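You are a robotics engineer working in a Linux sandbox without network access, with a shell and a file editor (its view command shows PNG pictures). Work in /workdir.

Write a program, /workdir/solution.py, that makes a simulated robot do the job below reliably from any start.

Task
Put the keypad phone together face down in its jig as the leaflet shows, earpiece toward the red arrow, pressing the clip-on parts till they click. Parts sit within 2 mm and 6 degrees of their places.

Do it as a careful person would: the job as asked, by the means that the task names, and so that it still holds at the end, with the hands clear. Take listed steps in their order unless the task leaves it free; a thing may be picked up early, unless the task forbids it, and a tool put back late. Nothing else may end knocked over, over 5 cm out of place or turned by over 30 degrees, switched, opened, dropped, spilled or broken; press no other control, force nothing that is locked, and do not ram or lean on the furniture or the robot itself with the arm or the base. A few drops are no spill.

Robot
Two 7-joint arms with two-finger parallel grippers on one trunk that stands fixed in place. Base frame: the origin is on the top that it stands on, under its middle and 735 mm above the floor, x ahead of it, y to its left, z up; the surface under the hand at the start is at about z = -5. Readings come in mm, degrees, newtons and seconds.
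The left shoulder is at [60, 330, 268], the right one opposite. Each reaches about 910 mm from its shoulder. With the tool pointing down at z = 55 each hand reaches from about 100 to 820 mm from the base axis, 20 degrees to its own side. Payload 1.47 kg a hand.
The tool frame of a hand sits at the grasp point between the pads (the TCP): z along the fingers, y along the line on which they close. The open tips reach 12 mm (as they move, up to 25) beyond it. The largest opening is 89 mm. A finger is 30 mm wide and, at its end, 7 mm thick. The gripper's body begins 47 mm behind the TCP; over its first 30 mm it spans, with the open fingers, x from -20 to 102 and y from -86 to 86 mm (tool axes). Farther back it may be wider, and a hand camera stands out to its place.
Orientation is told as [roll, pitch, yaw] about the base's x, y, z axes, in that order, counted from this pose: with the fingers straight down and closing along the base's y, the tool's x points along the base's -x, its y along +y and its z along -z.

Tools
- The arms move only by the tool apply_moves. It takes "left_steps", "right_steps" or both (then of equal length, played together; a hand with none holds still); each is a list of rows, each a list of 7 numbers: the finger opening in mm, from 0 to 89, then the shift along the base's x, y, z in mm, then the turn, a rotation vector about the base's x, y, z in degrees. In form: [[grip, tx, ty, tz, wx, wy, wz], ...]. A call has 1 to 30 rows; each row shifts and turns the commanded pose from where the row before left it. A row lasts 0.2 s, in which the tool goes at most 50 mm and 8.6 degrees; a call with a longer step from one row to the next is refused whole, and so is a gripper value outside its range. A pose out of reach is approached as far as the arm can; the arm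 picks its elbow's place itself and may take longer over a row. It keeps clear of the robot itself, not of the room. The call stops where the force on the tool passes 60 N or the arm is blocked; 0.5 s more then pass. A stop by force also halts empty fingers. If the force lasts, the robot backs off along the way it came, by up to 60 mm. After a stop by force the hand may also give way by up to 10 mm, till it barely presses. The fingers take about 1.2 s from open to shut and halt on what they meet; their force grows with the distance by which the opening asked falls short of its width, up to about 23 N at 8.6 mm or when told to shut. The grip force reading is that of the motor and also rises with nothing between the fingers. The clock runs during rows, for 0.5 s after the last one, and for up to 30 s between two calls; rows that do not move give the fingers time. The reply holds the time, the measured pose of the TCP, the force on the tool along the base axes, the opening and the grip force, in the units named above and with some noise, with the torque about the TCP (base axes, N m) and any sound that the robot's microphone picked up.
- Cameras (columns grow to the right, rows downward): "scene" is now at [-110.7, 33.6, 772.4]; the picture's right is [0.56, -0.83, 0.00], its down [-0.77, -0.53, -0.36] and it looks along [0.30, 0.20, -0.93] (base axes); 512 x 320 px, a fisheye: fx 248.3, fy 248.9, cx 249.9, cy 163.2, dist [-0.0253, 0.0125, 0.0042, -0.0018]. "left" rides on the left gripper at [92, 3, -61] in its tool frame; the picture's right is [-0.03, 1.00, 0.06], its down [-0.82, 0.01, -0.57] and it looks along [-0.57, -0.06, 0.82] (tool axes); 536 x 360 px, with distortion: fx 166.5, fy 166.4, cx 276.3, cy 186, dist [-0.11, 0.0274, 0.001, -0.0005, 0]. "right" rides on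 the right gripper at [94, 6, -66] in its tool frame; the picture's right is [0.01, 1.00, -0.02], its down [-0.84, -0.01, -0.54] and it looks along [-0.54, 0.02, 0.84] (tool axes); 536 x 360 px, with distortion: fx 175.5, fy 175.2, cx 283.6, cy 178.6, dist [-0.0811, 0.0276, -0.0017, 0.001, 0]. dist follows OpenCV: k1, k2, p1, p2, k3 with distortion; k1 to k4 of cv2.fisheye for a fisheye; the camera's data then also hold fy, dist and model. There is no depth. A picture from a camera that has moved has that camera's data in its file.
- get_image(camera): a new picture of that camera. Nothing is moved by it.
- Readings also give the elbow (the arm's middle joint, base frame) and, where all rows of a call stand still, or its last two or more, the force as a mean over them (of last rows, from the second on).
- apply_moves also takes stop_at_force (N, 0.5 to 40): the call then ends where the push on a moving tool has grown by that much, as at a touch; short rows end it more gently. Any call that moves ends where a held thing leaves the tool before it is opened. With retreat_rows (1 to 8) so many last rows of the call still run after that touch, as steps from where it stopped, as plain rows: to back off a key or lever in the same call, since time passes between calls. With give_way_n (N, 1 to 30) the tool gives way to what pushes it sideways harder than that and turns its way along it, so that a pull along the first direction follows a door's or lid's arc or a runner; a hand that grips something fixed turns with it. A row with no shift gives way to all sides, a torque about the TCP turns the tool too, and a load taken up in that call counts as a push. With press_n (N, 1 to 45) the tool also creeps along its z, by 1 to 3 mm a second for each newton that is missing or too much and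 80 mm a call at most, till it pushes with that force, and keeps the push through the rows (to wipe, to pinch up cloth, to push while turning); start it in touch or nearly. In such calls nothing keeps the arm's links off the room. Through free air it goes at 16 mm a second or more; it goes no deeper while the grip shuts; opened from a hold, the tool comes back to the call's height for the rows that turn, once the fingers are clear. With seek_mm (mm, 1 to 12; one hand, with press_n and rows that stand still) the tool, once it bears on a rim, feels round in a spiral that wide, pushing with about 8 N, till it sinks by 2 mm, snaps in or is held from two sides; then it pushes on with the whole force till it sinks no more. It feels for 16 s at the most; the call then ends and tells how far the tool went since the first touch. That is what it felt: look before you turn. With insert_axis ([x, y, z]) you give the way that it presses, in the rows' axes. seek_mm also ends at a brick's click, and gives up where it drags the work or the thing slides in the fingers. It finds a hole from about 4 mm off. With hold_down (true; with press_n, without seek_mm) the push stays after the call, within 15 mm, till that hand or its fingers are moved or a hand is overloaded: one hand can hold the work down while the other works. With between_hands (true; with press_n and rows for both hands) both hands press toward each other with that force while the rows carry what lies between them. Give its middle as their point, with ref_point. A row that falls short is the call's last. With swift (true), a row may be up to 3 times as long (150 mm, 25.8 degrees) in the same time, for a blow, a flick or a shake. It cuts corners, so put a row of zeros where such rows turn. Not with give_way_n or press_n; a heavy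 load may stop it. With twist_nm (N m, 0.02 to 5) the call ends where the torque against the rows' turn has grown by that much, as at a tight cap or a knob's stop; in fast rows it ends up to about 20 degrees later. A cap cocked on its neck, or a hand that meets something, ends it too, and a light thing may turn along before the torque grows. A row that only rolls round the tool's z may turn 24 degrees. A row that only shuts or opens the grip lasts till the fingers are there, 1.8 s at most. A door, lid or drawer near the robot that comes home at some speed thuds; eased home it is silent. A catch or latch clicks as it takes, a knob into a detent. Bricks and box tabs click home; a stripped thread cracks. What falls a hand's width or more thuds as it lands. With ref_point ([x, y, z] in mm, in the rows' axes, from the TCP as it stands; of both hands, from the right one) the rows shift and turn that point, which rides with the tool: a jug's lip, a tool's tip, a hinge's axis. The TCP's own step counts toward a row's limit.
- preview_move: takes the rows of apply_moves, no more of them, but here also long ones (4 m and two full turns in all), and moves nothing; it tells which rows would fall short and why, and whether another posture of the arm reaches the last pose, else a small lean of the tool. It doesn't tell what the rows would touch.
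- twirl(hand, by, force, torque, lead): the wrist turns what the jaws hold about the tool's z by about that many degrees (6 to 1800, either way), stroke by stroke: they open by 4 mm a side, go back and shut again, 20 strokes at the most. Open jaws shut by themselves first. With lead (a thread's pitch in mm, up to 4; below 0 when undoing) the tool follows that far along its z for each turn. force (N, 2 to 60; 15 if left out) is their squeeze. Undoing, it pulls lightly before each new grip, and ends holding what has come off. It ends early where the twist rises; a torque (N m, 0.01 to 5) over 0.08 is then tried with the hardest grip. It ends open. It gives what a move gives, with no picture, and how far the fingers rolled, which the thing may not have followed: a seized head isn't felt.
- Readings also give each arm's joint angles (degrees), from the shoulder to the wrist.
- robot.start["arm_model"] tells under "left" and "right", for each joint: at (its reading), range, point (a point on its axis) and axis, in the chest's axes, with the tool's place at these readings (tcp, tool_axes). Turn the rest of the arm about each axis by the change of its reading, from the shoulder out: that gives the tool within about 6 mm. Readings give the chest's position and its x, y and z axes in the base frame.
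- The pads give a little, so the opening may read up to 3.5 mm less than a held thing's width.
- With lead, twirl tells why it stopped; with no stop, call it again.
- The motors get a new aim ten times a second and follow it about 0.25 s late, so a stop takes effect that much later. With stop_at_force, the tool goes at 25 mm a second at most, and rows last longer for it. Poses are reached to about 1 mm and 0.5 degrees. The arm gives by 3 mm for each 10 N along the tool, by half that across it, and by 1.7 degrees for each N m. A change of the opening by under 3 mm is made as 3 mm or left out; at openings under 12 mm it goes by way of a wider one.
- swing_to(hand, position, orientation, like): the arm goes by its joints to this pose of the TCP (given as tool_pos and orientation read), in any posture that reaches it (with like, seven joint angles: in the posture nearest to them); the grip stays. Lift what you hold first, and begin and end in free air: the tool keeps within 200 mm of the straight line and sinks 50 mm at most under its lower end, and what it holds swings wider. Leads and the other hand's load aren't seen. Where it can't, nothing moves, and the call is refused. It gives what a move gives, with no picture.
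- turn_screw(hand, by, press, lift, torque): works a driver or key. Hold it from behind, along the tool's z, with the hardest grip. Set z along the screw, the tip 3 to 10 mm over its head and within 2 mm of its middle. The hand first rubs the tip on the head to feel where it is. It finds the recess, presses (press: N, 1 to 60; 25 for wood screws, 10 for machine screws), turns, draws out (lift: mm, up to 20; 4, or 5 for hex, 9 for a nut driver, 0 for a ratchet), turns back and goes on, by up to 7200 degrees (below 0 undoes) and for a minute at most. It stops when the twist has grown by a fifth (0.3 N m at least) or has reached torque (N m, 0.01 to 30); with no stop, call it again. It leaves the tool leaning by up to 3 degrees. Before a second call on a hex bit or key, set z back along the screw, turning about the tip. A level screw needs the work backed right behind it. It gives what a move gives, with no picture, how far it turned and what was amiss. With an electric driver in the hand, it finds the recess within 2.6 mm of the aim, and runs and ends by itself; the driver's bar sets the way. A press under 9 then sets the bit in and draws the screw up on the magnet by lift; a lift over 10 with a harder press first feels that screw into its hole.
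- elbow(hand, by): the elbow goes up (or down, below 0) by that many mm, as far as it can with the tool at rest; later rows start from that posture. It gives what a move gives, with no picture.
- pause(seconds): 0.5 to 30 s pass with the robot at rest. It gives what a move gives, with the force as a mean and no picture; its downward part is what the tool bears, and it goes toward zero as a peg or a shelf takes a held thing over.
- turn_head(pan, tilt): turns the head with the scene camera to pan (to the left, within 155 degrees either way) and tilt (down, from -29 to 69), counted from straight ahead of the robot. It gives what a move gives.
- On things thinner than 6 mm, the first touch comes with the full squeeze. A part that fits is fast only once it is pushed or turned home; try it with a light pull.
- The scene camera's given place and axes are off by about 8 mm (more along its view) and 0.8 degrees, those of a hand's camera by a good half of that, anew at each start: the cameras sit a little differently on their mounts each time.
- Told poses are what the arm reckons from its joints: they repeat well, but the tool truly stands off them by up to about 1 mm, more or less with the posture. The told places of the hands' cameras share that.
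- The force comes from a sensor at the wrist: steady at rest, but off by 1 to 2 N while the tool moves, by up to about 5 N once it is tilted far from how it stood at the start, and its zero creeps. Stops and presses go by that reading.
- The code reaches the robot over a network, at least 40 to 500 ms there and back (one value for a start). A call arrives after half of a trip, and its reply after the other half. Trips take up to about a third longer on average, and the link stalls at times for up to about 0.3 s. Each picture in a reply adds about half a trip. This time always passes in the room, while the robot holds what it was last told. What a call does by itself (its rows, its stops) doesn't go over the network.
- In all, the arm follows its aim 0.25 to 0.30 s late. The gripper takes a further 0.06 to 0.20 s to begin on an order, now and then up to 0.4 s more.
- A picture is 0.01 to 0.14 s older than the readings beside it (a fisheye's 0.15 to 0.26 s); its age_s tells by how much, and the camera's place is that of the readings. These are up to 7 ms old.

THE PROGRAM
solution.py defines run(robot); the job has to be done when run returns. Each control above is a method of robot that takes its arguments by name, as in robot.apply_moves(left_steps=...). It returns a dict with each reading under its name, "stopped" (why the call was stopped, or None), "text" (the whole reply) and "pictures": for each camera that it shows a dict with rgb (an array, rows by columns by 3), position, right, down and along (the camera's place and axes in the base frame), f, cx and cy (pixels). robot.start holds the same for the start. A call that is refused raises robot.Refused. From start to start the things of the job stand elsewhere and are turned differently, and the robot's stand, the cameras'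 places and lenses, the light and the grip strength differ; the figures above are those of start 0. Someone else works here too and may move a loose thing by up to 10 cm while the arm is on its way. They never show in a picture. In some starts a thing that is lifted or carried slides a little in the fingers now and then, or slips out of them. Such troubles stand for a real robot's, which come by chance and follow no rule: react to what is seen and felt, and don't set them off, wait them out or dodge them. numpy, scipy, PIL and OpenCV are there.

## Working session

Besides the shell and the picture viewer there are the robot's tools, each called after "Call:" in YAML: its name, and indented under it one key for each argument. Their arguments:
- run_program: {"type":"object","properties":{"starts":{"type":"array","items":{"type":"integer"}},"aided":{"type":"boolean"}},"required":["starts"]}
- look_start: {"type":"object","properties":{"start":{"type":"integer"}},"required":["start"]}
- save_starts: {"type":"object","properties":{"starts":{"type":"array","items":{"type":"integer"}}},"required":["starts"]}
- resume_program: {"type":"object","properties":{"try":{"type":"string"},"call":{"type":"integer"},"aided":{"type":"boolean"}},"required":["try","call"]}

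Start 0 reads:
time_s: 0.0
left_tool_pos: [393.4, 298.2, 298.5]
left_orientation: [0.0, 0.1, 0.0]
left_force: [0.0, 0.0, 0.0]
left_torque: [0.0, 0.0, 0.0]
left_grip_width: 88.8
left_finger_force: 0.1
left_joint angles: [40.3, -32.4, -27.2, 131.3, -14.5, 78.6, -160.1]
left_elbow: [-13.8, 423.8, 540.1]
right_tool_pos: [383.1, -82.4, 284.2]
right_orientation: [0.0, 0.0, 0.0]
right_force: [0.0, 0.0, 0.0]
right_torque: [0.0, 0.0, 0.0]
right_grip_width: 88.8
right_finger_force: 0.0
right_joint angles: [45.2, -13.8, -7.0, 122.1, -1.8, 71.7, -141.0]
right_elbow: [51.1, -348.0, 565.1]
chest position: [0.1, -0.1, 268.0]
chest axes: [[1.0, 0.0005, 0.0], [-0.0005, 1.0, 0.0], [0.0, 0.0, 1.0]]
head pan, tilt: [34.4, 68.8]
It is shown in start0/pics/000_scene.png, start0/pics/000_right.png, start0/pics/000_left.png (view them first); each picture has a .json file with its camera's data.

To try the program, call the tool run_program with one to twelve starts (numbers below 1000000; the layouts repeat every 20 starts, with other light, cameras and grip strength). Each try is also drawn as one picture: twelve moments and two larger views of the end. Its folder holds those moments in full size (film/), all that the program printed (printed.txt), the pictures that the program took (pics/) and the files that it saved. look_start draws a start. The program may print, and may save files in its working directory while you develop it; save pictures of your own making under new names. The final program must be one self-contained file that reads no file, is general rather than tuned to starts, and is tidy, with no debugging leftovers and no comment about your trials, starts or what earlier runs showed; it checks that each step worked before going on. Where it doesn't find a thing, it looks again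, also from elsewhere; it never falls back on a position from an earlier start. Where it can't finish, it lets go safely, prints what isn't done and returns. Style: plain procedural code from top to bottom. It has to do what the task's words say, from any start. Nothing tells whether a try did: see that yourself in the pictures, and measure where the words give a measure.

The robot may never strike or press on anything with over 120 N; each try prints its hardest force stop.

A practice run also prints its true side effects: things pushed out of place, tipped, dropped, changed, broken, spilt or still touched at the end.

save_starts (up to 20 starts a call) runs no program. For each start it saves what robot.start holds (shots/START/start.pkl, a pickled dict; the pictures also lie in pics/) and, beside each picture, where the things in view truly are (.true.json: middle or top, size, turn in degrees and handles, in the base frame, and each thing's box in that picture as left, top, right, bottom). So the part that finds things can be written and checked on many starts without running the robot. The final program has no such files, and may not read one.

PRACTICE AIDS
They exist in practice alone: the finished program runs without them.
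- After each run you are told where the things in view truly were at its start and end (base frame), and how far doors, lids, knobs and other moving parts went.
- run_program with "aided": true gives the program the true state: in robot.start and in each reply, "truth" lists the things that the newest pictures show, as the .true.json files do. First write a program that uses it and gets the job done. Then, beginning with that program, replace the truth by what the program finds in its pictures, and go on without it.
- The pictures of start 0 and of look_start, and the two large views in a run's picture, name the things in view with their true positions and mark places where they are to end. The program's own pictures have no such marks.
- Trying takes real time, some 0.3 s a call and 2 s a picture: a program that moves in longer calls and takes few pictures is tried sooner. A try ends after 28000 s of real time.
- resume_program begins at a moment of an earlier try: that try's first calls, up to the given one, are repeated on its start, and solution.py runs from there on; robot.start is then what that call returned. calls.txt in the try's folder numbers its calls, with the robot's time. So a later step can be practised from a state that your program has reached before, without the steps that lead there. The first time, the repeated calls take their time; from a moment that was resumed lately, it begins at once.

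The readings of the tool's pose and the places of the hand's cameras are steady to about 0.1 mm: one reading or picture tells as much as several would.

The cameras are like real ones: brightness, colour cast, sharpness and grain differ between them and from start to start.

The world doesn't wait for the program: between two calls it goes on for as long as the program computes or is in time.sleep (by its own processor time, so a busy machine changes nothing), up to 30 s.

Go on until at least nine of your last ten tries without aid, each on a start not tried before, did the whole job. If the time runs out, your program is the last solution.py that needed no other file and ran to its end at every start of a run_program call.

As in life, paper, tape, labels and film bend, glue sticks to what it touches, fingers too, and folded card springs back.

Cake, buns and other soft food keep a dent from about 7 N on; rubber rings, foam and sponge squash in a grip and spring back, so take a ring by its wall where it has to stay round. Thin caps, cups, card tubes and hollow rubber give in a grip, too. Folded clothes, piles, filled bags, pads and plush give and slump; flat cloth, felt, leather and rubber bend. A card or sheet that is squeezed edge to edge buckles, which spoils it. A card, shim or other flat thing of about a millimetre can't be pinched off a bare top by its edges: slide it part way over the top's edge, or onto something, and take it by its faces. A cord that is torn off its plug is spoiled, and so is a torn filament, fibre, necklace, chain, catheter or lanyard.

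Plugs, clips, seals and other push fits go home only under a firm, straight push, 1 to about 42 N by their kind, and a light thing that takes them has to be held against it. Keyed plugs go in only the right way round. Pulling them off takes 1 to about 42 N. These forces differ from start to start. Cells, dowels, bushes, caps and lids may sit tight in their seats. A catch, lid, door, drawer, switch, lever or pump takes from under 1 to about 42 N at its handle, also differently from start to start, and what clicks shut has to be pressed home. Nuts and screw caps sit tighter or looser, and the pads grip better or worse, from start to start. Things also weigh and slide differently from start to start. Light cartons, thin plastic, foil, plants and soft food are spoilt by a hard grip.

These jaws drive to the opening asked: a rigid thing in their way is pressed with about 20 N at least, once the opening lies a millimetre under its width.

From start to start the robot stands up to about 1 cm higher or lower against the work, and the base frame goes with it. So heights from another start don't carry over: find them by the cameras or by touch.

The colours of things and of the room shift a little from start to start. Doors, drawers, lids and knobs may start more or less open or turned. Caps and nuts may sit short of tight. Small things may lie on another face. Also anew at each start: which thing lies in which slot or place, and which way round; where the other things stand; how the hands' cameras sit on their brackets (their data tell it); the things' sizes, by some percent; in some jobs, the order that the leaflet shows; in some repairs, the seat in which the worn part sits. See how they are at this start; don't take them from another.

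```bash
cd /workdir; ls -laR . | head -50; cat start0/pics/*.json; nproc; free -g; python3 -V
```

```text
.:
total 16
drwxr-xr-x  4 agent agent 4096 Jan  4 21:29 .
drwxr-xr-x 22 root  root  4096 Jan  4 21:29 ..
drwxr-xr-x  2 agent agent 4096 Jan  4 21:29 pics
drwxr-xr-x  3 agent agent 4096 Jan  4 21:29 start0

./pics:
total 8
drwxr-xr-x 2 agent agent 4096 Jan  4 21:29 .
drwxr-xr-x 4 agent agent 4096 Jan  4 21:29 ..

./start0:
total 12
drwxr-xr-x 3 agent agent 4096 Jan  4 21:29 .
drwxr-xr-x 4 agent agent 4096 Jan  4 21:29 ..
drwxr-xr-x 2 agent agent 4096 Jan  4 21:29 pics

./start0/pics:
total 836
drwxr-xr-x 2 agent agent   4096 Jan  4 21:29 .
drwxr-xr-x 3 agent agent   4096 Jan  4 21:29 ..
-rw-r--r-- 1 agent agent    272 Jan  1  1970 000_left.json
-rw-r--r-- 1 agent agent 276904 Jan  1  1970 000_left.png
-rw-r--r-- 1 agent agent    273 Jan  1  1970 000_right.json
-rw-r--r-- 1 agent agent 273308 Jan  1  1970 000_right.png
-rw-r--r-- 1 agent agent    270 Jan  1  1970 000_scene.json
-rw-r--r-- 1 agent agent 282354 Jan  1  1970 000_scene.png
{"position": [300.5, 300.8, 361.2], "right": [0.0243, 0.9982, -0.0552], "down": [0.8237, 0.0113, 0.5669], "along": [0.5664, -0.0593, -0.8219], "f": 166.5, "cx": 276.3, "cy": 186.0, "fy": 166.4, "dist": [-0.11, 0.0274, 0.001, -0.0005, 0], "model": "radial", "age_s": 0.024}{"position": [288.5, -76.3, 351.1], "right": [-0.0066, 0.9998, 0.0189], "down": [0.8422, -0.0046, 0.5393], "along": [0.5393, 0.0194, -0.842], "f": 175.5, "cx": 283.6, "cy": 178.6, "fy": 175.2, "dist": [-0.0811, 0.0276, -0.0017, 0.001, 0], "model": "radial", "age_s": 0.043}{"position": [-110.7, 33.6, 772.4], "right": [0.5648, -0.8252, 0.0], "down": [-0.7692, -0.5264, -0.3624], "along": [0.299, 0.2047, -0.932], "f": 248.3, "cx": 249.9, "cy": 163.2, "fy": 248.9, "dist": [-0.0253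, 0.0125, 0.0042, -0.0018], "model": "fisheye", "age_s": 0.218}2
               total        used        free      shared  buff/cache   available
Mem:               3           0           3           0           0           3
Swap:              0           0           0
Python 3.13.15
```

View /workdir/start0/pics/000_scene.png

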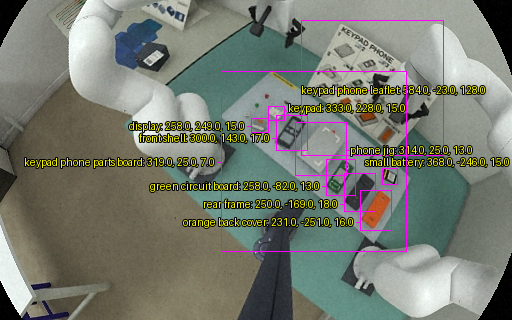

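View /workdir/start0/pics/000_right.png

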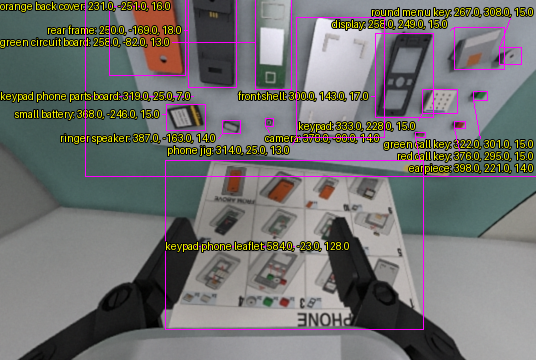

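View /workdir/start0/pics/000_left.png

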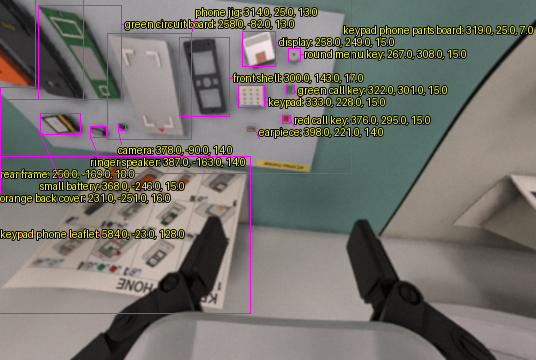

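Call:
save_starts:
  starts: [0,1,2,3,4,5,6,7,8,9,10,11,12,13,14,15,16,17,18,19]

```text
shots/0: start.pkl, pics/000_scene.true.json, pics/000_right.true.json, pics/000_left.true.json
shots/1: start.pkl, pics/000_scene.true.json, pics/000_right.true.json, pics/000_left.true.json
shots/2: start.pkl, pics/000_scene.true.json, pics/000_right.true.json, pics/000_left.true.json
shots/3: start.pkl, pics/000_scene.true.json, pics/000_right.true.json, pics/000_left.true.json
shots/4: start.pkl, pics/000_scene.true.json, pics/000_right.true.json, pics/000_left.true.json
shots/5: start.pkl, pics/000_scene.true.json, pics/000_right.true.json, pics/000_left.true.json
shots/6: start.pkl, pics/000_scene.true.json, pics/000_right.true.json, pics/000_left.true.json
shots/7: start.pkl, pics/000_scene.true.json, pics/000_right.true.json, pics/000_left.true.json
shots/8: start.pkl, pics/000_scene.true.json, pics/000_right.true.json, pics/000_left.true.json
shots/9: start.pkl, pics/000_scene.true.json, pics/000_right.true.json, pics/000_left.true.json
shots/10: start.pkl, pics/000_scene.true.json, pics/000_right.true.json, pics/000_left.true.json
shots/11: start.pkl, pics/000_scene.true.json, pics/000_right.true.json, pics/000_left.true.json
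shots/12: start.pkl, pics/000_scene.true.json, pics/000_right.true.json, pics/000_left.true.json
shots/13: start.pkl, pics/000_scene.true.json, pics/000_right.true.json, pics/000_left.true.json
shots/14: start.pkl, pics/000_scene.true.json, pics/000_right.true.json, pics/000_left.true.json
shots/15: start.pkl, pics/000_scene.true.json, pics/000_right.true.json, pics/000_left.true.json
shots/16: start.pkl, pics/000_scene.true.json, pics/000_right.true.json, pics/000_left.true.json
shots/17: start.pkl, pics/000_scene.true.json, pics/000_right.true.json, pics/000_left.true.json
shots/18: start.pkl, pics/000_scene.true.json, pics/000_right.true.json, pics/000_left.true.json
shots/19: start.pkl, pics/000_scene.true.json, pics/000_right.true.json, pics/000_left.true.json
```

Call:
look_start:
  start: 1

```text
time_s: 0.0
left_tool_pos: [437.1, 152.2, 257.1]
left_orientation: [0.0, 0.0, 0.0]
left_force: [0.0, 0.0, 0.0]
left_torque: [0.0, 0.0, 0.0]
left_grip_width: 88.8
left_finger_force: 0.1
left_joint angles: [47.0, -11.9, -20.2, 123.9, -4.5, 67.3, -151.1]
left_elbow: [65.0, 351.2, 565.0]
right_tool_pos: [406.8, -221.5, 255.2]
right_orientation: [0.1, 0.0, -0.1]
right_force: [0.0, 0.0, 0.0]
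right_torque: [0.0, 0.0, 0.0]
right_grip_width: 88.8
right_finger_force: 0.0
right_joint angles: [64.4, -29.3, -40.0, 133.1, -19.3, 71.1, -145.2]
right_elbow: [44.1, -442.0, 542.9]
chest position: [0.0, 0.0, 268.0]
chest axes: [[1.0, 0.0, 0.0], [0.0, 1.0, 0.0], [0.0, 0.0, 1.0]]
head pan, tilt: [-8.4, 42.6]
pictures: runs/002_start1/pics/000_scene.png, runs/002_start1/pics/000_right.png, runs/002_start1/pics/000_left.png
```

```bash
cd /workdir; ls -R shots/0; cat shots/0/pics/000_right.true.json; echo; python3 -c "
import pickle
d=pickle.load(open('shots/0/start.pkl','rb'))
for k,v in d.items():
    if k!='pictures': print(k,':',v)
for c,p in d['pictures'].items():
    print(c,{k:(v if k!='rgb' else v.shape) for k,v in p.items()})
"; pip list 2>/dev/null; which gcc g++ cc clang
```

```text
shots/0:
pics
start.pkl

shots/0/pics:
000_left.json
000_left.png
000_left.true.json
000_right.json
000_right.png
000_right.true.json
000_scene.json
000_scene.png
000_scene.true.json
{"time_s": 0.0, "things": [{"name": "front shell", "centre": [300.0, 143.0, 17.0], "size": [56.0, 126.0, 11.0], "yaw": 91.0, "tilt": 0, "foot_top_z": [11.0, 23.0], "box": [375, 33, 433, 117]}, {"name": "display", "centre": [258.0, 249.0, 15.0], "size": [46.0, 40.0, 8.0], "yaw": 103.0, "tilt": 0, "foot_top_z": [11.0, 19.0], "box": [454, 27, 504, 69]}, {"name": "keypad", "centre": [333.0, 228.0, 15.0], "size": [46.0, 38.0, 8.0], "yaw": -92.0, "tilt": 0, "foot_top_z": [11.0, 19.0], "box": [422, 89, 457, 113]}, {"name": "round menu key", "centre": [267.0, 308.0, 15.0], "size": [19.0, 19.0, 8.0], "yaw": -97.0, "tilt": 0, "foot_top_z": [11.0, 19.0], "box": [499, 47, 521, 64]}, {"name": "green call key", "centre": [322.0, 301.0, 15.0], "size": [13.0, 12.0, 8.0], "yaw": -97.0, "tilt": 0, "foot_top_z": [11.0, 19.0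], "box": [473, 91, 487, 100]}, {"name": "red call key", "centre": [376.0, 295.0, 15.0], "size": [13.0, 12.0, 8.0], "yaw": -97.0, "tilt": 0, "foot_top_z": [11.0, 19.0], "box": [454, 121, 465, 128]}, {"name": "earpiece", "centre": [398.0, 221.0, 14.0], "size": [16.0, 7.0, 6.0], "yaw": -97.0, "tilt": 0, "foot_top_z": [11.0, 17.0], "box": [415, 132, 425, 137]}, {"name": "green circuit board", "centre": [258.0, -82.0, 13.0], "size": [50.0, 120.0, 4.0], "yaw": -94.0, "tilt": 0, "foot_top_z": [11.0, 15.0], "box": [255, -7, 291, 89]}, {"name": "camera", "centre": [378.0, -90.0, 14.0], "size": [12.0, 12.0, 6.0], "yaw": 65.0, "tilt": 0, "foot_top_z": [11.0, 17.0], "box": [265, 118, 273, 126]}, {"name": "ringer speaker", "centre": [387.0, -163.0, 14.0], "size": [30.0, 14.0, 6.0], "yaw": 68.0, "tilt": 0, "foot_top_z": [11.0, 17.0], "box": [222, 120, 240, 133]}, {"name": "rear frame", "centre": [250.0, -169.0, 18.0], "size": [56.0, 126.0, 14.0], "yaw": 83.0, "tilt": 0, "foot_top_z": [11.0, 25.0], "box": [188, -24, 236, 87]}, {"name": "small battery", "centre": [368.0, -246.0, 15.0], "size": [38.0, 58.0, 6.0], "yaw": 7.0, "tilt": 0, "foot_top_z": [11.0, 18.0], "box": [166, 104, 205, 130]}, {"name": "orange back cover", "centre": [231.0, -251.0, 16.0], "size": [56.0, 126.0, 8.0], "yaw": -96.0, "tilt": 0, "foot_top_z": [12.0, 20.0], "box": [109, -57, 185, 75]}, {"name": "keypad phone leaflet", "centre": [584.0, -23.0, 128.0], "size": [418.0, 192.0, 264.0], "yaw": -96.0, "tilt": 0, "foot_top_z": [-5.0, 260.0], "box": [165, 160, 423, 329]}, {"name": "phone jig", "centre": [314.0, 25.0, 13.0], "size": [104.0, 172.0, 19.0], "yaw": -97.0, "tilt": 0, "foot_top_z": [3.0, 22.0], "box": [296, 17, 384, 137]}, {"name": "keypad phone parts board", "centre": [319.0, 25.0, 7.0], "size": [700.0, 300.0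, 23.0], "yaw": -97.0, "tilt": 0, "foot_top_z": [-5.0, 18.0], "box": [85, -119, 664, 176]}]}
stopped : None
text : time_s: 0.0
left_tool_pos: [393.4, 298.2, 298.5]
left_orientation: [0.0, 0.1, 0.0]
left_force: [0.0, 0.0, 0.0]
left_torque: [0.0, 0.0, 0.0]
left_grip_width: 88.8
left_finger_force: 0.1
left_joint angles: [40.3, -32.4, -27.2, 131.3, -14.5, 78.6, -160.1]
left_elbow: [-13.8, 423.8, 540.1]
right_tool_pos: [383.1, -82.4, 284.2]
right_orientation: [0.0, 0.0, 0.0]
right_force: [0.0, 0.0, 0.0]
right_torque: [0.0, 0.0, 0.0]
right_grip_width: 88.8
right_finger_force: 0.0
right_joint angles: [45.2, -13.8, -7.0, 122.1, -1.8, 71.7, -141.0]
right_elbow: [51.1, -348.0, 565.1]
chest position: [0.1, -0.1, 268.0]
chest axes: [[1.0, 0.0005, 0.0], [-0.0005, 1.0, 0.0], [0.0, 0.0, 1.0]]
head pan, tilt: [34.4, 68.8]
time_s : 0.0
left_tool_pos : [393.4, 298.2, 298.5]
left_orientation : [0.0, 0.1, 0.0]
left_force : [0.0, 0.0, 0.0]
left_torque : [0.0, 0.0, 0.0]
left_grip_width : 88.8
left_finger_force : 0.1
left_joint angles : [40.3, -32.4, -27.2, 131.3, -14.5, 78.6, -160.1]
left_elbow : [-13.8, 423.8, 540.1]
right_tool_pos : [383.1, -82.4, 284.2]
right_orientation : [0.0, 0.0, 0.0]
right_force : [0.0, 0.0, 0.0]
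right_torque : [0.0, 0.0, 0.0]
right_grip_width : 88.8
right_finger_force : 0.0
right_joint angles : [45.2, -13.8, -7.0, 122.1, -1.8, 71.7, -141.0]
right_elbow : [51.1, -348.0, 565.1]
chest position : [0.1, -0.1, 268.0]
chest axes : [[1.0, 0.0005, 0.0], [-0.0005, 1.0, 0.0], [0.0, 0.0, 1.0]]
head pan, tilt : [34.4, 68.8]
arm_model : {'left': {'at': [40.34, -32.44, -27.16, 131.35, -14.47, 78.56, -160.13], 'range': [[-175.0, 175.0], [-116.0, 118.0], [-175.0, 175.0], [-3.0, 181.0], [-175.0, 175.0], [-95.0, 178.0], [-175.0, 175.0]], 'point': [[60.0, 330.0, 0.0], [60.0, 330.0, 0.0], [-59.8, 431.7, 247.3], [-14.2, 424.5, 272.4], [322.1, 323.6, 277.7], [322.1, 323.6, 277.7], [393.4, 297.8, 180.6]], 'axis': [[0.0, 0.0, -1.0], [0.6473, 0.7622, 0.0], [0.4089, -0.3472, -0.8439], [0.2822, 0.9276, -0.2449], [-0.9216, 0.333, 0.1993], [0.3399, 0.9405, 0.0], [0.001, -0.0003, 1.0]], 'slides': [False, False, False, False, False, False, False], 'tcp': [393.3, 297.8, 30.8], 'tool_axes': [[-1.0, -0.0001, 0.001], [-0.0001, 1.0, 0.0003], [-0.001, 0.0003, -1.0]]}, 'right': {'at': [45.21, -13.84, -6.97, 122.05, -1.77, 71.73, -141.01], 'range': [[-175.0, 175.0], [-116.0, 118.0], [-175.0, 175.0], [-3.0, 181.0], [-175.0, 175.0], [-95.0, 178.0], [-175.0, 175.0]], 'point': [[60.0, -330.0, 0.0], [60.0, -330.0, 0.0], [10.6, -379.7, 284.5], [50.8, -348.3, 297.0], [323.9, -130.3, 263.0], [323.9, -130.3, 263.0], [383.0, -82.5, 165.9]], 'axis': [[0.0, 0.0, 1.0], [-0.7096, 0.7046, 0.0], [-0.1685, -0.1697, 0.971], [-0.6214, 0.7829, 0.029], [0.7379, 0.5973, -0.3141], [-0.6292, 0.7772, -0.0003], [-0.0003, -0.0006, -1.0]], 'slides': [False, False, False, False, False, False, False], 'tcp': [382.9, -82.6, 16.1], 'tool_axes': [[-1.0, 0.0, 0.0003], [0.0, 1.0, -0.0006], [-0.0003, -0.0006, -1.0]]}}
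scene {'position': array([-110.7,   33.6,  772.4]), 'right': array([ 0.5648, -0.8252,  0.    ]), 'down': array([-0.7692, -0.5264, -0.3624]), 'along': array([ 0.299 ,  0.2047, -0.932 ]), 'f': 248.3, 'cx': 249.9, 'cy': 163.2, 'fy': 248.9, 'dist': array([-0.0253,  0.0125,  0.0042, -0.0018]), 'model': 'fisheye', 'age_s': 0.218, 'rgb': (320, 512, 3)}
right {'position': array([288.5, -76.3, 351.1]), 'right': array([-0.0066,  0.9998,  0.0189]), 'down': array([ 0.8422, -0.0046,  0.5393]), 'along': array([ 0.5393,  0.0194, -0.842 ]), 'f': 175.5, 'cx': 283.6, 'cy': 178.6, 'fy': 175.2, 'dist': array([-0.0811,  0.0276, -0.0017,  0.001 ,  0.    ]), 'model': 'radial', 'age_s': 0.043, 'rgb': (360, 536, 3)}
left {'position': array([300.5, 300.8, 361.2]), 'right': array([ 0.0243,  0.9982, -0.0552]), 'down': array([0.8237, 0.0113, 0.5669]), 'along': array([ 0.5664, -0.0593, -0.8219]), 'f': 166.5, 'cx': 276.3, 'cy': 186.0, 'fy': 166.4, 'dist': array([-0.11  ,  0.0274,  0.001 , -0.0005,  0.    ]), 'model': 'radial', 'age_s': 0.024, 'rgb': (360, 536, 3)}which: no gcc in (/usr/local/sbin:/usr/local/bin:/usr/sbin:/usr/bin:/sbin:/bin)
which: no g++ in (/usr/local/sbin:/usr/local/bin:/usr/sbin:/usr/bin:/sbin:/bin)
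which: no cc in (/usr/local/sbin:/usr/local/bin:/usr/sbin:/usr/bin:/sbin:/bin)
which: no clang in (/usr/local/sbin:/usr/local/bin:/usr/sbin:/usr/bin:/sbin:/bin)
```

View /workdir/runs/002_start1/pics/000_scene.png

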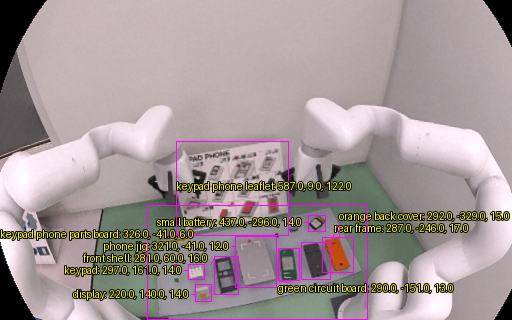

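```bash
cd /workdir; python3 -c "
import numpy,scipy,cv2,PIL;print(numpy.__version__,scipy.__version__,cv2.__version__,PIL.__version__)
import pkgutil;print([m.name for m in pkgutil.iter_modules() if 'site-packages' in str(m.module_finder)])"
mkdir -p dev; cat > dev/tab.py <<'E'
import json,glob,numpy as np,pickle
T={}
for s in range(20):
    t={}
    for f in glob.glob(f'shots/{s}/pics/*.true.json'):
        for th in json.load(open(f))['things']: t[th['name']]=th
    T[s]=t
names=sorted({n for t in T.values() for n in t})
print(names)
for s in range(20):
    d=pickle.load(open(f'shots/{s}/start.pkl','rb'))
    print(s,d['left_tool_pos'],d['right_tool_pos'],d['head pan, tilt'],[(round(d['pictures'][c]['f'])) for c in ('left','right','scene')])
for n in names:
    print(n)
    for s in range(20):
        t=T[s]
        if n not in t: continue
        j=t.get('phone jig'); th=t[n]
        a=np.radians(j['yaw']+90); R=np.array([[np.cos(a),np.sin(a)],[-np.sin(a),np.cos(a)]])
        rel=R@(np.array(th['centre'][:2])-j['centre'][:2])
        print('  ',s,[int(v) for v in th['centre']],[int(v) for v in th['size']],th['yaw'],th['tilt'],th['foot_top_z'],'rel',rel.round(),(th['yaw']-j['yaw']+180)%360-180)
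E
python3 dev/tab.py > dev/tab.txt; head -21 dev/tab.txt; grep -A20 -E "^(phone jig|front shell|keypad phone leaflet|earpiece|camera)$" dev/tab.txt
```

```text
2.3.5 1.16.1 4.12.0 12.3.0
['OpenGL', 'PIL', 'absl', 'etils', 'fsspec', 'glfw', 'importlib_resources', 'mujoco', 'numpy', 'scipy', 'typing_extensions', 'zipp']
['camera', 'display', 'earpiece', 'front shell', 'green call key', 'green circuit board', 'keypad', 'keypad phone leaflet', 'keypad phone parts board', 'orange back cover', 'phone jig', 'rear frame', 'red call key', 'ringer speaker', 'round menu key', 'small battery']
0 [393.4, 298.2, 298.5] [383.1, -82.4, 284.2] [34.4, 68.8] [166, 176, 248]
1 [437.1, 152.2, 257.1] [406.8, -221.5, 255.2] [-8.4, 42.6] [178, 161, 252]
2 [406.1, 284.6, 329.3] [464.1, -157.8, 278.8] [-33.2, 68.8] [176, 157, 250]
3 [418.1, 199.1, 295.0] [438.6, -148.1, 279.5] [15.9, 68.8] [168, 181, 260]
4 [397.8, 236.6, 307.5] [450.8, -103.4, 256.0] [15.0, 42.7] [159, 167, 262]
5 [423.5, 185.3, 303.9] [360.8, -151.5, 339.7] [8.4, 63.4] [176, 186, 261]
6 [421.4, 192.4, 294.5] [440.5, -141.7, 247.6] [-21.7, 41.0] [206, 176, 265]
7 [357.2, 160.5, 343.8] [428.7, -174.2, 293.6] [-17.3, 59.5] [174, 168, 243]
8 [402.0, 229.0, 267.4] [426.4, -178.8, 278.2] [-25.9, 68.8] [166, 168, 239]
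9 [390.0, 249.3, 290.8] [375.3, -112.8, 309.6] [-12.9, 49.8] [173, 165, 260]
10 [371.1, 124.7, 301.0] [405.2, -223.1, 307.2] [8.6, 51.0] [163, 162, 239]
11 [410.8, 213.3, 252.8] [450.3, -213.1, 250.7] [28.7, 68.8] [171, 194, 253]
12 [409.5, 214.6, 321.9] [412.0, -211.4, 287.1] [-34.0, 49.7] [173, 177, 231]
13 [436.7, 153.6, 274.6] [363.8, -143.0, 312.8] [23.6, 64.6] [166, 163, 238]
14 [401.1, 231.2, 274.4] [384.0, -76.3, 291.3] [15.5, 68.8] [168, 172, 245]
15 [444.1, 129.7, 288.6] [358.3, -158.2, 350.6] [-20.0, 65.6] [173, 213, 226]
16 [435.0, 309.7, 280.7] [483.8, -122.8, 277.3] [-26.7, 68.8] [253, 200, 255]
17 [389.0, 250.9, 308.8] [371.2, -124.3, 318.1] [-33.3, 64.3] [295, 180, 249]
18 [442.5, 135.7, 289.4] [392.4, -245.3, 300.3] [-19.9, 59.6] [162, 160, 240]
19 [345.4, 183.5, 331.9] [448.1, -212.2, 324.0] [-24.1, 49.1] [172, 199, 254]
camera
   0 [378, -90, 14] [12, 12, 6] 65.0 0 [11.0, 17.0] rel [  78. -106.] 162.0
   1 [411, -135, 14] [12, 12, 6] 96.0 0 [11.0, 17.0] rel [  81. -101.] -179.0
   2 [414, -78, 11] [12, 12, 6] 107.0 0 [8.0, 14.0] rel [  78. -106.] -169.0
   3 [410, -102, 15] [12, 12, 6] -96.0 0 [12.0, 18.0] rel [  79. -105.] 0.0
   4 [398, -80, 19] [12, 12, 6] 111.0 0 [16.0, 22.0] rel [  77. -107.] -162.0
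   5 [383, -95, 19] [12, 12, 6] -88.0 0 [16.0, 22.0] rel [  79. -106.] 0.0
   6 [410, -110, 10] [12, 12, 6] -85.0 0 [7.0, 13.0] rel [  80. -104.] 0.0
   7 [362, -100, 14] [12, 12, 6] 87.0 0 [11.0, 17.0] rel [  78. -104.] 179.0
   8 [364, -116, 17] [12, 12, 6] -64.0 0 [14.0, 20.0] rel [  81. -106.] 28.0
   9 [413, -88, 13] [12, 12, 6] -93.0 0 [10.0, 16.0] rel [  79. -105.] 0.0
   10 [404, -155, 17] [12, 12, 6] 87.0 0 [14.0, 20.0] rel [  79. -108.] -179.0
   11 [416, -122, 11] [12, 12, 6] -113.0 0 [8.0, 14.0] rel [  79. -109.] -25.0
   12 [425, -128, 16] [12, 12, 6] -117.0 0 [13.0, 19.0] rel [  82. -105.] -21.0
   13 [423, -137, 9] [12, 12, 6] 108.0 0 [6.0, 12.0] rel [  83. -109.] -166.0
   14 [364, -77, 15] [12, 12, 6] -80.0 0 [12.0, 18.0] rel [  85. -103.] 10.0
   15 [414, -132, 14] [12, 12, 6] -88.0 0 [11.0, 17.0] rel [  80. -105.] 0.0
   16 [375, -102, 10] [12, 12, 6] 109.0 0 [7.0, 13.0] rel [  78. -103.] -159.0
   17 [403, -84, 16] [12, 12, 6] 89.0 0 [13.0, 19.0] rel [  79. -102.] -176.0
   18 [443, -156, 10] [12, 12, 6] -92.0 0 [7.0, 13.0] rel [  81. -104.] 0.0
   19 [456, -115, 14] [12, 12, 6] -96.0 0 [11.0, 17.0] rel [  80. -103.] -12.0
--
earpiece
   0 [398, 221, 14] [16, 7, 6] -97.0 0 [11.0, 17.0] rel [ 59. 205.] 0.0
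   1 [359, 169, 13] [16, 7, 6] 76.0 0 [11.0, 16.0] rel [ 56. 206.] 161.0
   2 [362, 226, 11] [16, 7, 6] 114.0 0 [8.0, 13.0] rel [ 58. 202.] -162.0
   3 [426, 209, 15] [16, 7, 6] -120.0 0 [12.0, 17.0] rel [ 63. 206.] -24.0
   4 [364, 232, 18] [16, 7, 6] 103.0 0 [16.0, 21.0] rel [ 60. 206.] -170.0
   5 [351, 213, 18] [16, 7, 6] 98.0 0 [16.0, 21.0] rel [ 58. 203.] -174.0
   6 [365, 197, 9] [16, 7, 6] -97.0 0 [7.0, 12.0] rel [ 62. 205.] -12.0
   7 [355, 211, 14] [16, 7, 6] 99.0 0 [11.0, 17.0] rel [ 60. 206.] -169.0
   8 [353, 195, 16] [16, 7, 6] -92.0 0 [14.0, 19.0] rel [ 59. 204.] 0.0
   9 [414, 221, 13] [16, 7, 6] -130.0 0 [10.0, 16.0] rel [ 63. 204.] -37.0
   10 [406, 157, 17] [16, 7, 6] -106.0 0 [14.0, 20.0] rel [ 59. 204.] -12.0
   11 [385, 189, 11] [16, 7, 6] 77.0 0 [8.0, 14.0] rel [ 59. 203.] 165.0
   12 [434, 180, 16] [16, 7, 6] -112.0 0 [13.0, 18.0] rel [ 59. 202.] -16.0
   13 [378, 174, 9] [16, 7, 6] -86.0 0 [6.0, 12.0] rel [ 59. 204.] 0.0
   14 [337, 231, 15] [16, 7, 6] 101.0 0 [12.0, 17.0] rel [ 58. 205.] -169.0
   15 [383, 171, 13] [16, 7, 6] -73.0 0 [11.0, 16.0] rel [ 60. 199.] 15.0
   16 [368, 203, 9] [16, 7, 6] 87.0 0 [7.0, 12.0] rel [ 60. 201.] 179.0
   17 [413, 219, 16] [16, 7, 6] 95.0 0 [13.0, 18.0] rel [ 63. 200.] -170.0
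   18 [430, 154, 10] [16, 7, 6] 73.0 0 [7.0, 13.0] rel [ 57. 205.] 165.0
   19 [400, 187, 14] [16, 7, 6] 99.0 0 [11.0, 17.0] rel [ 56. 203.] -177.0
front shell
   0 [300, 143, 17] [56, 126, 11] 91.0 0 [11.0, 23.0] rel [-28. 115.] -172.0
   1 [281, 60, 16] [56, 126, 11] 97.0 0 [11.0, 22.0] rel [-31. 104.] -178.0
   2 [280, 120, 13] [56, 126, 11] 98.0 0 [8.0, 19.0] rel [-34. 105.] -178.0
   3 [316, 119, 18] [56, 126, 11] 91.0 0 [12.0, 23.0] rel [-37. 105.] -173.0
   4 [275, 137, 21] [56, 126, 11] 96.0 0 [16.0, 27.0] rel [-34. 116.] -177.0
   5 [266, 106, 21] [56, 126, 11] -84.0 0 [16.0, 27.0] rel [-31.  99.] 4.0
   6 [264, 105, 12] [56, 126, 11] 96.0 0 [7.0, 18.0] rel [-46. 123.] -179.0
   7 [261, 136, 17] [56, 126, 11] 86.0 0 [11.0, 22.0] rel [-31. 128.] 178.0
   8 [248, 98, 19] [56, 126, 11] -100.0 0 [14.0, 25.0] rel [-43. 104.] -8.0
   9 [327, 120, 16] [56, 126, 11] -91.0 0 [10.0, 21.0] rel [-18.  98.] 2.0
   10 [291, 84, 20] [56, 126, 11] -113.0 0 [14.0, 25.0] rel [-51. 123.] -19.0
   11 [308, 104, 14] [56, 126, 11] 101.0 0 [8.0, 19.0] rel [-21. 121.] -171.0
   12 [346, 91, 19] [56, 126, 11] 95.0 0 [13.0, 24.0] rel [-19. 105.] -169.0
   13 [298, 65, 12] [56, 126, 11] -93.0 0 [6.0, 17.0] rel [-28. 101.] -7.0
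   14 [252, 137, 18] [56, 126, 11] 104.0 0 [12.0, 23.0] rel [-27. 111.] -166.0
   15 [301, 85, 16] [56, 126, 11] -67.0 0 [11.0, 22.0] rel [-25. 116.] 21.0
   16 [277, 105, 12] [56, 126, 11] -93.0 0 [7.0, 18.0] rel [-28. 100.] -1.0
   17 [309, 154, 18] [56, 126, 11] -84.0 0 [13.0, 24.0] rel [-35. 126.] 11.0
   18 [350, 62, 13] [56, 126, 11] 90.0 0 [7.0, 18.0] rel [-20. 110.] -178.0
   19 [329, 85, 17] [56, 126, 11] 100.0 0 [11.0, 22.0] rel [-26. 109.] -176.0
--
keypad phone leaflet
   0 [584, -23, 128] [418, 192, 264] -96.0 0 [-5.0, 260.0] rel [274. -15.] 1.0
   1 [587, 9, 122] [402, 185, 254] -84.0 0 [-5.0, 249.0] rel [269.  27.] 1.0
   2 [598, 69, 121] [410, 188, 259] -84.0 0 [-8.0, 251.0] rel [277.  21.] 0.0
   3 [614, -19, 120] [394, 181, 249] -96.0 0 [-4.0, 245.0] rel [274.  -1.] 0.0
   4 [589, 36, 129] [410, 188, 259] -89.0 0 [0.0, 259.0] rel [274.  -1.] -2.0
   5 [570, 8, 129] [411, 188, 260] -88.0 0 [0.0, 259.0] rel [270.  -9.] 0.0
   6 [599, -10, 116] [399, 183, 252] -87.0 0 [-9.0, 242.0] rel [277. -21.] -2.0
   7 [561, -2, 119] [393, 180, 248] -92.0 0 [-5.0, 243.0] rel [273.   1.] 0.0
   8 [557, -12, 126] [407, 187, 257] -93.0 0 [-2.0, 255.0] rel [270.   4.] -1.0
   9 [607, 7, 123] [409, 188, 259] -93.0 0 [-6.0, 253.0] rel [267.  -0.] 0.0
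   10 [593, -118, 122] [393, 180, 248] -94.0 0 [-2.0, 247.0] rel [265. -58.] 0.0
   11 [606, -8, 115] [390, 179, 246] -88.0 0 [-8.0, 238.0] rel [273.  -2.] 0.0
   12 [627, -73, 128] [416, 191, 263] -96.0 0 [-3.0, 260.0] rel [278. -29.] 0.0
   13 [607, -34, 118] [405, 186, 256] -88.0 0 [-10.0, 246.0] rel [273. -19.] -2.0
   14 [554, 27, 126] [412, 189, 261] -90.0 0 [-4.0, 256.0] rel [275.   1.] 0.0
   15 [603, -19, 117] [388, 178, 245] -88.0 0 [-5.0, 240.0] rel [273.   1.] 0.0
   16 [574, -6, 116] [398, 183, 252] -92.0 0 [-9.0, 242.0] rel [273.  -0.] 0.0
   17 [612, 62, 129] [420, 192, 265] -96.0 0 [-3.0, 262.0] rel [275.  61.] -1.0
   18 [640, -57, 115] [392, 180, 247] -92.0 0 [-9.0, 238.0] rel [274.   2.] 0.0
   19 [647, 1, 126] [413, 190, 261] -84.0 0 [-5.0, 256.0] rel [282.  -7.] 0.0
--
phone jig
   0 [314, 25, 13] [104, 172, 19] -97.0 0 [3.0, 22.0] rel [0. 0.] 0.0
   1 [321, -41, 12] [104, 172, 19] -85.0 0 [3.0, 22.0] rel [0. 0.] 0.0
   2 [325, 19, 9] [104, 172, 19] -84.0 0 [0.0, 19.0] rel [0. 0.] 0.0
   3 [342, 11, 13] [104, 172, 19] -96.0 0 [4.0, 23.0] rel [0. 0.] 0.0
   4 [315, 23, 17] [104, 172, 19] -87.0 0 [8.0, 27.0] rel [0. 0.] 0.0
   5 [300, 8, 17] [104, 172, 19] -88.0 0 [8.0, 27.0] rel [0. 0.] 0.0
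   6 [321, -13, 8] [104, 172, 19] -85.0 0 [-1.0, 18.0] rel [0. 0.] 0.0
   7 [288, 7, 13] [104, 172, 19] -92.0 0 [3.0, 22.0] rel [0. 0.] 0.0
   8 [287, -7, 15] [104, 172, 19] -92.0 0 [6.0, 25.0] rel [0. 0.] 0.0
   9 [340, 21, 12] [104, 172, 19] -93.0 0 [2.0, 21.0] rel [0. 0.] 0.0
   10 [333, -42, 16] [104, 172, 19] -94.0 0 [6.0, 25.0] rel [0. 0.] 0.0
   11 [333, -16, 10] [104, 172, 19] -88.0 0 [0.0, 19.0] rel [0. 0.] 0.0
   12 [354, -15, 14] [104, 172, 19] -96.0 0 [5.0, 24.0] rel [0. 0.] 0.0
   13 [333, -34, 8] [104, 172, 19] -86.0 0 [-2.0, 17.0] rel [0. 0.] 0.0
   14 [279, 26, 13] [104, 172, 19] -90.0 0 [4.0, 23.0] rel [0. 0.] 0.0
   15 [330, -30, 12] [104, 172, 19] -88.0 0 [3.0, 22.0] rel [0. 0.] 0.0
   16 [301, 4, 8] [104, 172, 19] -92.0 0 [-1.0, 18.0] rel [0. 0.] 0.0
   17 [333, 25, 14] [104, 172, 19] -95.0 0 [5.0, 24.0] rel [0. 0.] 0.0
   18 [366, -49, 9] [104, 172, 19] -92.0 0 [-1.0, 18.0] rel [0. 0.] 0.0
   19 [366, -21, 13] [104, 172, 19] -84.0 0 [3.0, 22.0] rel [0. 0.] 0.0
```

```bash
cd /workdir; cat > dev/tab2.py <<'E'
import json,glob,numpy as np,pickle
T={}
for s in range(20):
    t={}
    for f in glob.glob(f'shots/{s}/pics/*.true.json'):
        for th in json.load(open(f))['things']: t[th['name']]=th
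    T[s]=t
names=sorted({n for t in T.values() for n in t})
for n in names:
    out=[];sz=set();zz=set()
    for s in range(20):
        t=T[s]
        if n not in t: continue
        j=t.get('phone jig'); th=t[n]
        a=np.radians(j['yaw']+90); R=np.array([[np.cos(a),np.sin(a)],[-np.sin(a),np.cos(a)]])
        rel=R@(np.array(th['centre'][:2])-j['centre'][:2])
        out.append('(%d,%d,%d)'%(rel[0],rel[1],(th['yaw']-j['yaw']+180)%360-180)); sz.add(tuple(th['size'])+(th['tilt'],)); zz.add(th['foot_top_z'][0]-j['foot_top_z'][0])
    if 'leaflet' in n: continue
    print(n,sz,zz,[k for k in th if k not in('name','centre','size','yaw','tilt','foot_top_z','box')]);print(' '.join(out))
E
python3 dev/tab2.py
python3 - <<'E'
import cv2,numpy as np
im=cv2.imread('/workdir/shots/0/pics/000_right.png')
im=cv2.rotate(im,cv2.ROTATE_180)
cv2.imwrite('/workdir/pics/a.png',cv2.resize(im,None,fx=3,fy=3,interpolation=cv2.INTER_CUBIC))
E
```

```text
camera {(12.0, 12.0, 6.0, 0)} {8.0} []
(77,-106,162) (81,-101,-179) (78,-105,-169) (79,-105,0) (77,-107,-162) (79,-105,0) (80,-104,0) (77,-104,179) (80,-106,28) (78,-105,0) (78,-107,-179) (79,-108,-25) (82,-104,-21) (82,-109,-166) (85,-103,10) (80,-104,0) (77,-103,-159) (79,-102,-176) (80,-104,0) (79,-102,-12)
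display {(46.0, 40.0, 8.0, 0)} {8.0} []
(-82,215,-160) (-84,189,4) (-71,189,174) (-78,204,-6) (-78,204,-6) (-78,203,-6) (-82,217,105) (-80,203,-6) (-75,206,167) (-78,205,-6) (-78,204,-6) (-66,204,13) (-80,203,-6) (-81,203,-6) (-81,203,-1) (-80,202,-6) (-83,220,-87) (-78,204,-6) (-80,204,-6) (-69,210,-102)
earpiece {(16.0, 7.0, 6.0, 0)} {8.0} []
(59,204,0) (56,205,161) (58,201,-162) (62,205,-24) (59,206,-170) (58,203,-174) (62,205,-12) (59,206,-169) (58,204,0) (63,203,-37) (58,203,-12) (59,203,165) (59,202,-16) (59,204,0) (58,205,-169) (59,199,15) (60,201,179) (62,200,-170) (56,205,165) (55,203,-177)
front shell {(56.0, 126.0, 11.0, 0)} {8.0} []
(-28,115,-172) (-31,104,-178) (-34,105,-178) (-37,104,-173) (-33,115,-177) (-30,99,4) (-46,122,-179) (-31,127,178) (-42,103,-8) (-18,98,2) (-50,122,-19) (-20,120,-171) (-19,104,-169) (-28,101,-7) (-27,111,-166) (-24,115,21) (-27,100,-1) (-35,126,11) (-19,110,-178) (-25,109,-176)
green call key {(13.0, 12.0, 8.0, 0)} {8.0} []
(-25,274,0) (-27,274,0) (-25,275,0) (-22,275,0) (-22,275,0) (-23,274,0) (-24,275,0) (-25,275,0) (-26,275,0) (-23,275,0) (-23,275,0) (-23,274,0) (-25,274,0) (-25,274,0) (-26,275,0) (-26,275,0) (-24,275,0) (-23,275,0) (-25,275,0) (-26,275,0)
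green circuit board {(50.0, 120.0, 4.0, 0)} {8.0} []
(-42,-113,3) (-40,-106,-10) (-41,-113,-18) (-35,-110,173) (-41,-106,165) (-42,-115,-13) (-41,-111,4) (-36,-108,161) (-40,-115,6) (-40,-108,-162) (-34,-112,16) (-38,-111,-4) (-41,-112,165) (-35,-111,172) (-40,-118,-169) (-36,-113,-1) (-42,-108,-180) (-36,-107,4) (-39,-116,4) (-38,-117,178)
keypad {(46.0, 38.0, 8.0, 0)} {8.0, 7.0} []
(-5,203,5) (-6,203,5) (-5,203,5) (-3,203,5) (-3,204,5) (-3,203,5) (-4,204,5) (-5,203,5) (-6,203,5) (-3,204,5) (-3,203,5) (-3,203,5) (-5,204,5) (-5,203,5) (-6,204,5) (-6,203,5) (-5,203,5) (-2,203,5) (-5,203,5) (-6,203,5)
keypad phone parts board {(700.0, 300.0, 23.0, 0)} {-8.0} []
(4,0,0) (4,0,0) (5,0,0) (5,0,0) (4,0,0) (4,0,0) (5,0,0) (4,0,0) (4,0,0) (4,0,0) (5,0,0) (4,0,0) (4,0,0) (4,0,0) (5,0,0) (4,0,0) (4,0,0) (5,0,0) (4,0,0) (5,0,0)
orange back cover {(56.0, 126.0, 8.0, 0)} {8.0, 9.0} []
(-48,-284,1) (-53,-284,176) (-38,-288,-180) (-42,-287,-180) (-38,-292,179) (-42,-287,-180) (-40,-287,-180) (-29,-287,177) (-38,-288,-180) (-33,-286,-178) (-59,-285,173) (-46,-290,-176) (-38,-287,176) (-30,-292,-5) (-38,-289,-180) (-54,-286,-1) (-18,-203,-178) (-53,-294,-179) (-44,-283,-180) (-32,-292,178)
phone jig {(104.0, 172.0, 19.0, 0)} {0.0} []
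(0,0,0) (0,0,0) (0,0,0) (0,0,0) (0,0,0) (0,0,0) (0,0,0) (0,0,0) (0,0,0) (0,0,0) (0,0,0) (0,0,0) (0,0,0) (0,0,0) (0,0,0) (0,0,0) (0,0,0) (0,0,0) (0,0,0) (0,0,0)
rear frame {(56.0, 126.0, 14.0, 0), (56.0, 126.0, 14.0, 11)} {8.0, 0.0, 7.0} []
(-39,-200,-180) (-51,-201,176) (-28,-202,-174) (-41,-199,-180) (-41,-200,-10) (-41,-199,-180) (-40,-199,-14) (-29,-196,-178) (-24,-204,-3) (-41,-199,-180) (-65,-201,-173) (-50,-198,179) (-28,-203,164) (-27,-196,-179) (-23,-199,-176) (-39,-200,173) (-40,-287,-179) (-40,-199,-6) (-33,-110,-173) (-39,-200,-180)
red call key {(13.0, 12.0, 8.0, 0)} {8.0} []
(28,275,0) (28,274,0) (28,275,0) (31,274,0) (32,274,0) (31,274,0) (31,275,0) (29,275,0) (28,275,0) (31,275,0) (31,274,0) (31,274,0) (29,275,0) (29,274,0) (29,275,0) (28,275,0) (30,275,0) (32,274,0) (29,275,0) (28,275,0)
ringer speaker {(30.0, 14.0, 6.0, 0)} {8.0} []
(95,-177,165) (90,-168,5) (91,-174,8) (85,-178,-145) (91,-174,-26) (89,-173,39) (88,-170,11) (88,-180,-10) (91,-171,29) (84,-175,162) (90,-179,25) (87,-178,5) (95,-178,153) (95,-174,37) (91,-175,8) (93,-176,-157) (85,-174,6) (92,-175,177) (88,-175,151) (91,-172,170)
round menu key {(19.0, 19.0, 8.0, 0)} {8.0} []
(-81,275,0) (-81,274,0) (-80,274,0) (-78,275,0) (-77,275,0) (-78,274,0) (-79,275,0) (-80,274,0) (-81,274,0) (-78,276,0) (-78,275,0) (-78,274,0) (-80,275,0) (-81,274,0) (-81,274,0) (-81,274,0) (-79,275,0) (-77,275,0) (-80,275,0) (-81,275,0)
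small battery {(38.0, 58.0, 6.0, 0)} {8.0} []
(86,-262,104) (93,-264,-64) (90,-263,-83) (84,-261,87) (83,-266,-96) (91,-260,84) (93,-262,114) (87,-262,58) (88,-264,-70) (84,-262,-77) (84,-260,-87) (84,-261,77) (96,-260,-95) (90,-259,119) (90,-263,-109) (89,-259,70) (84,-261,-107) (94,-263,-123) (95,-258,-83) (91,-266,74)
```

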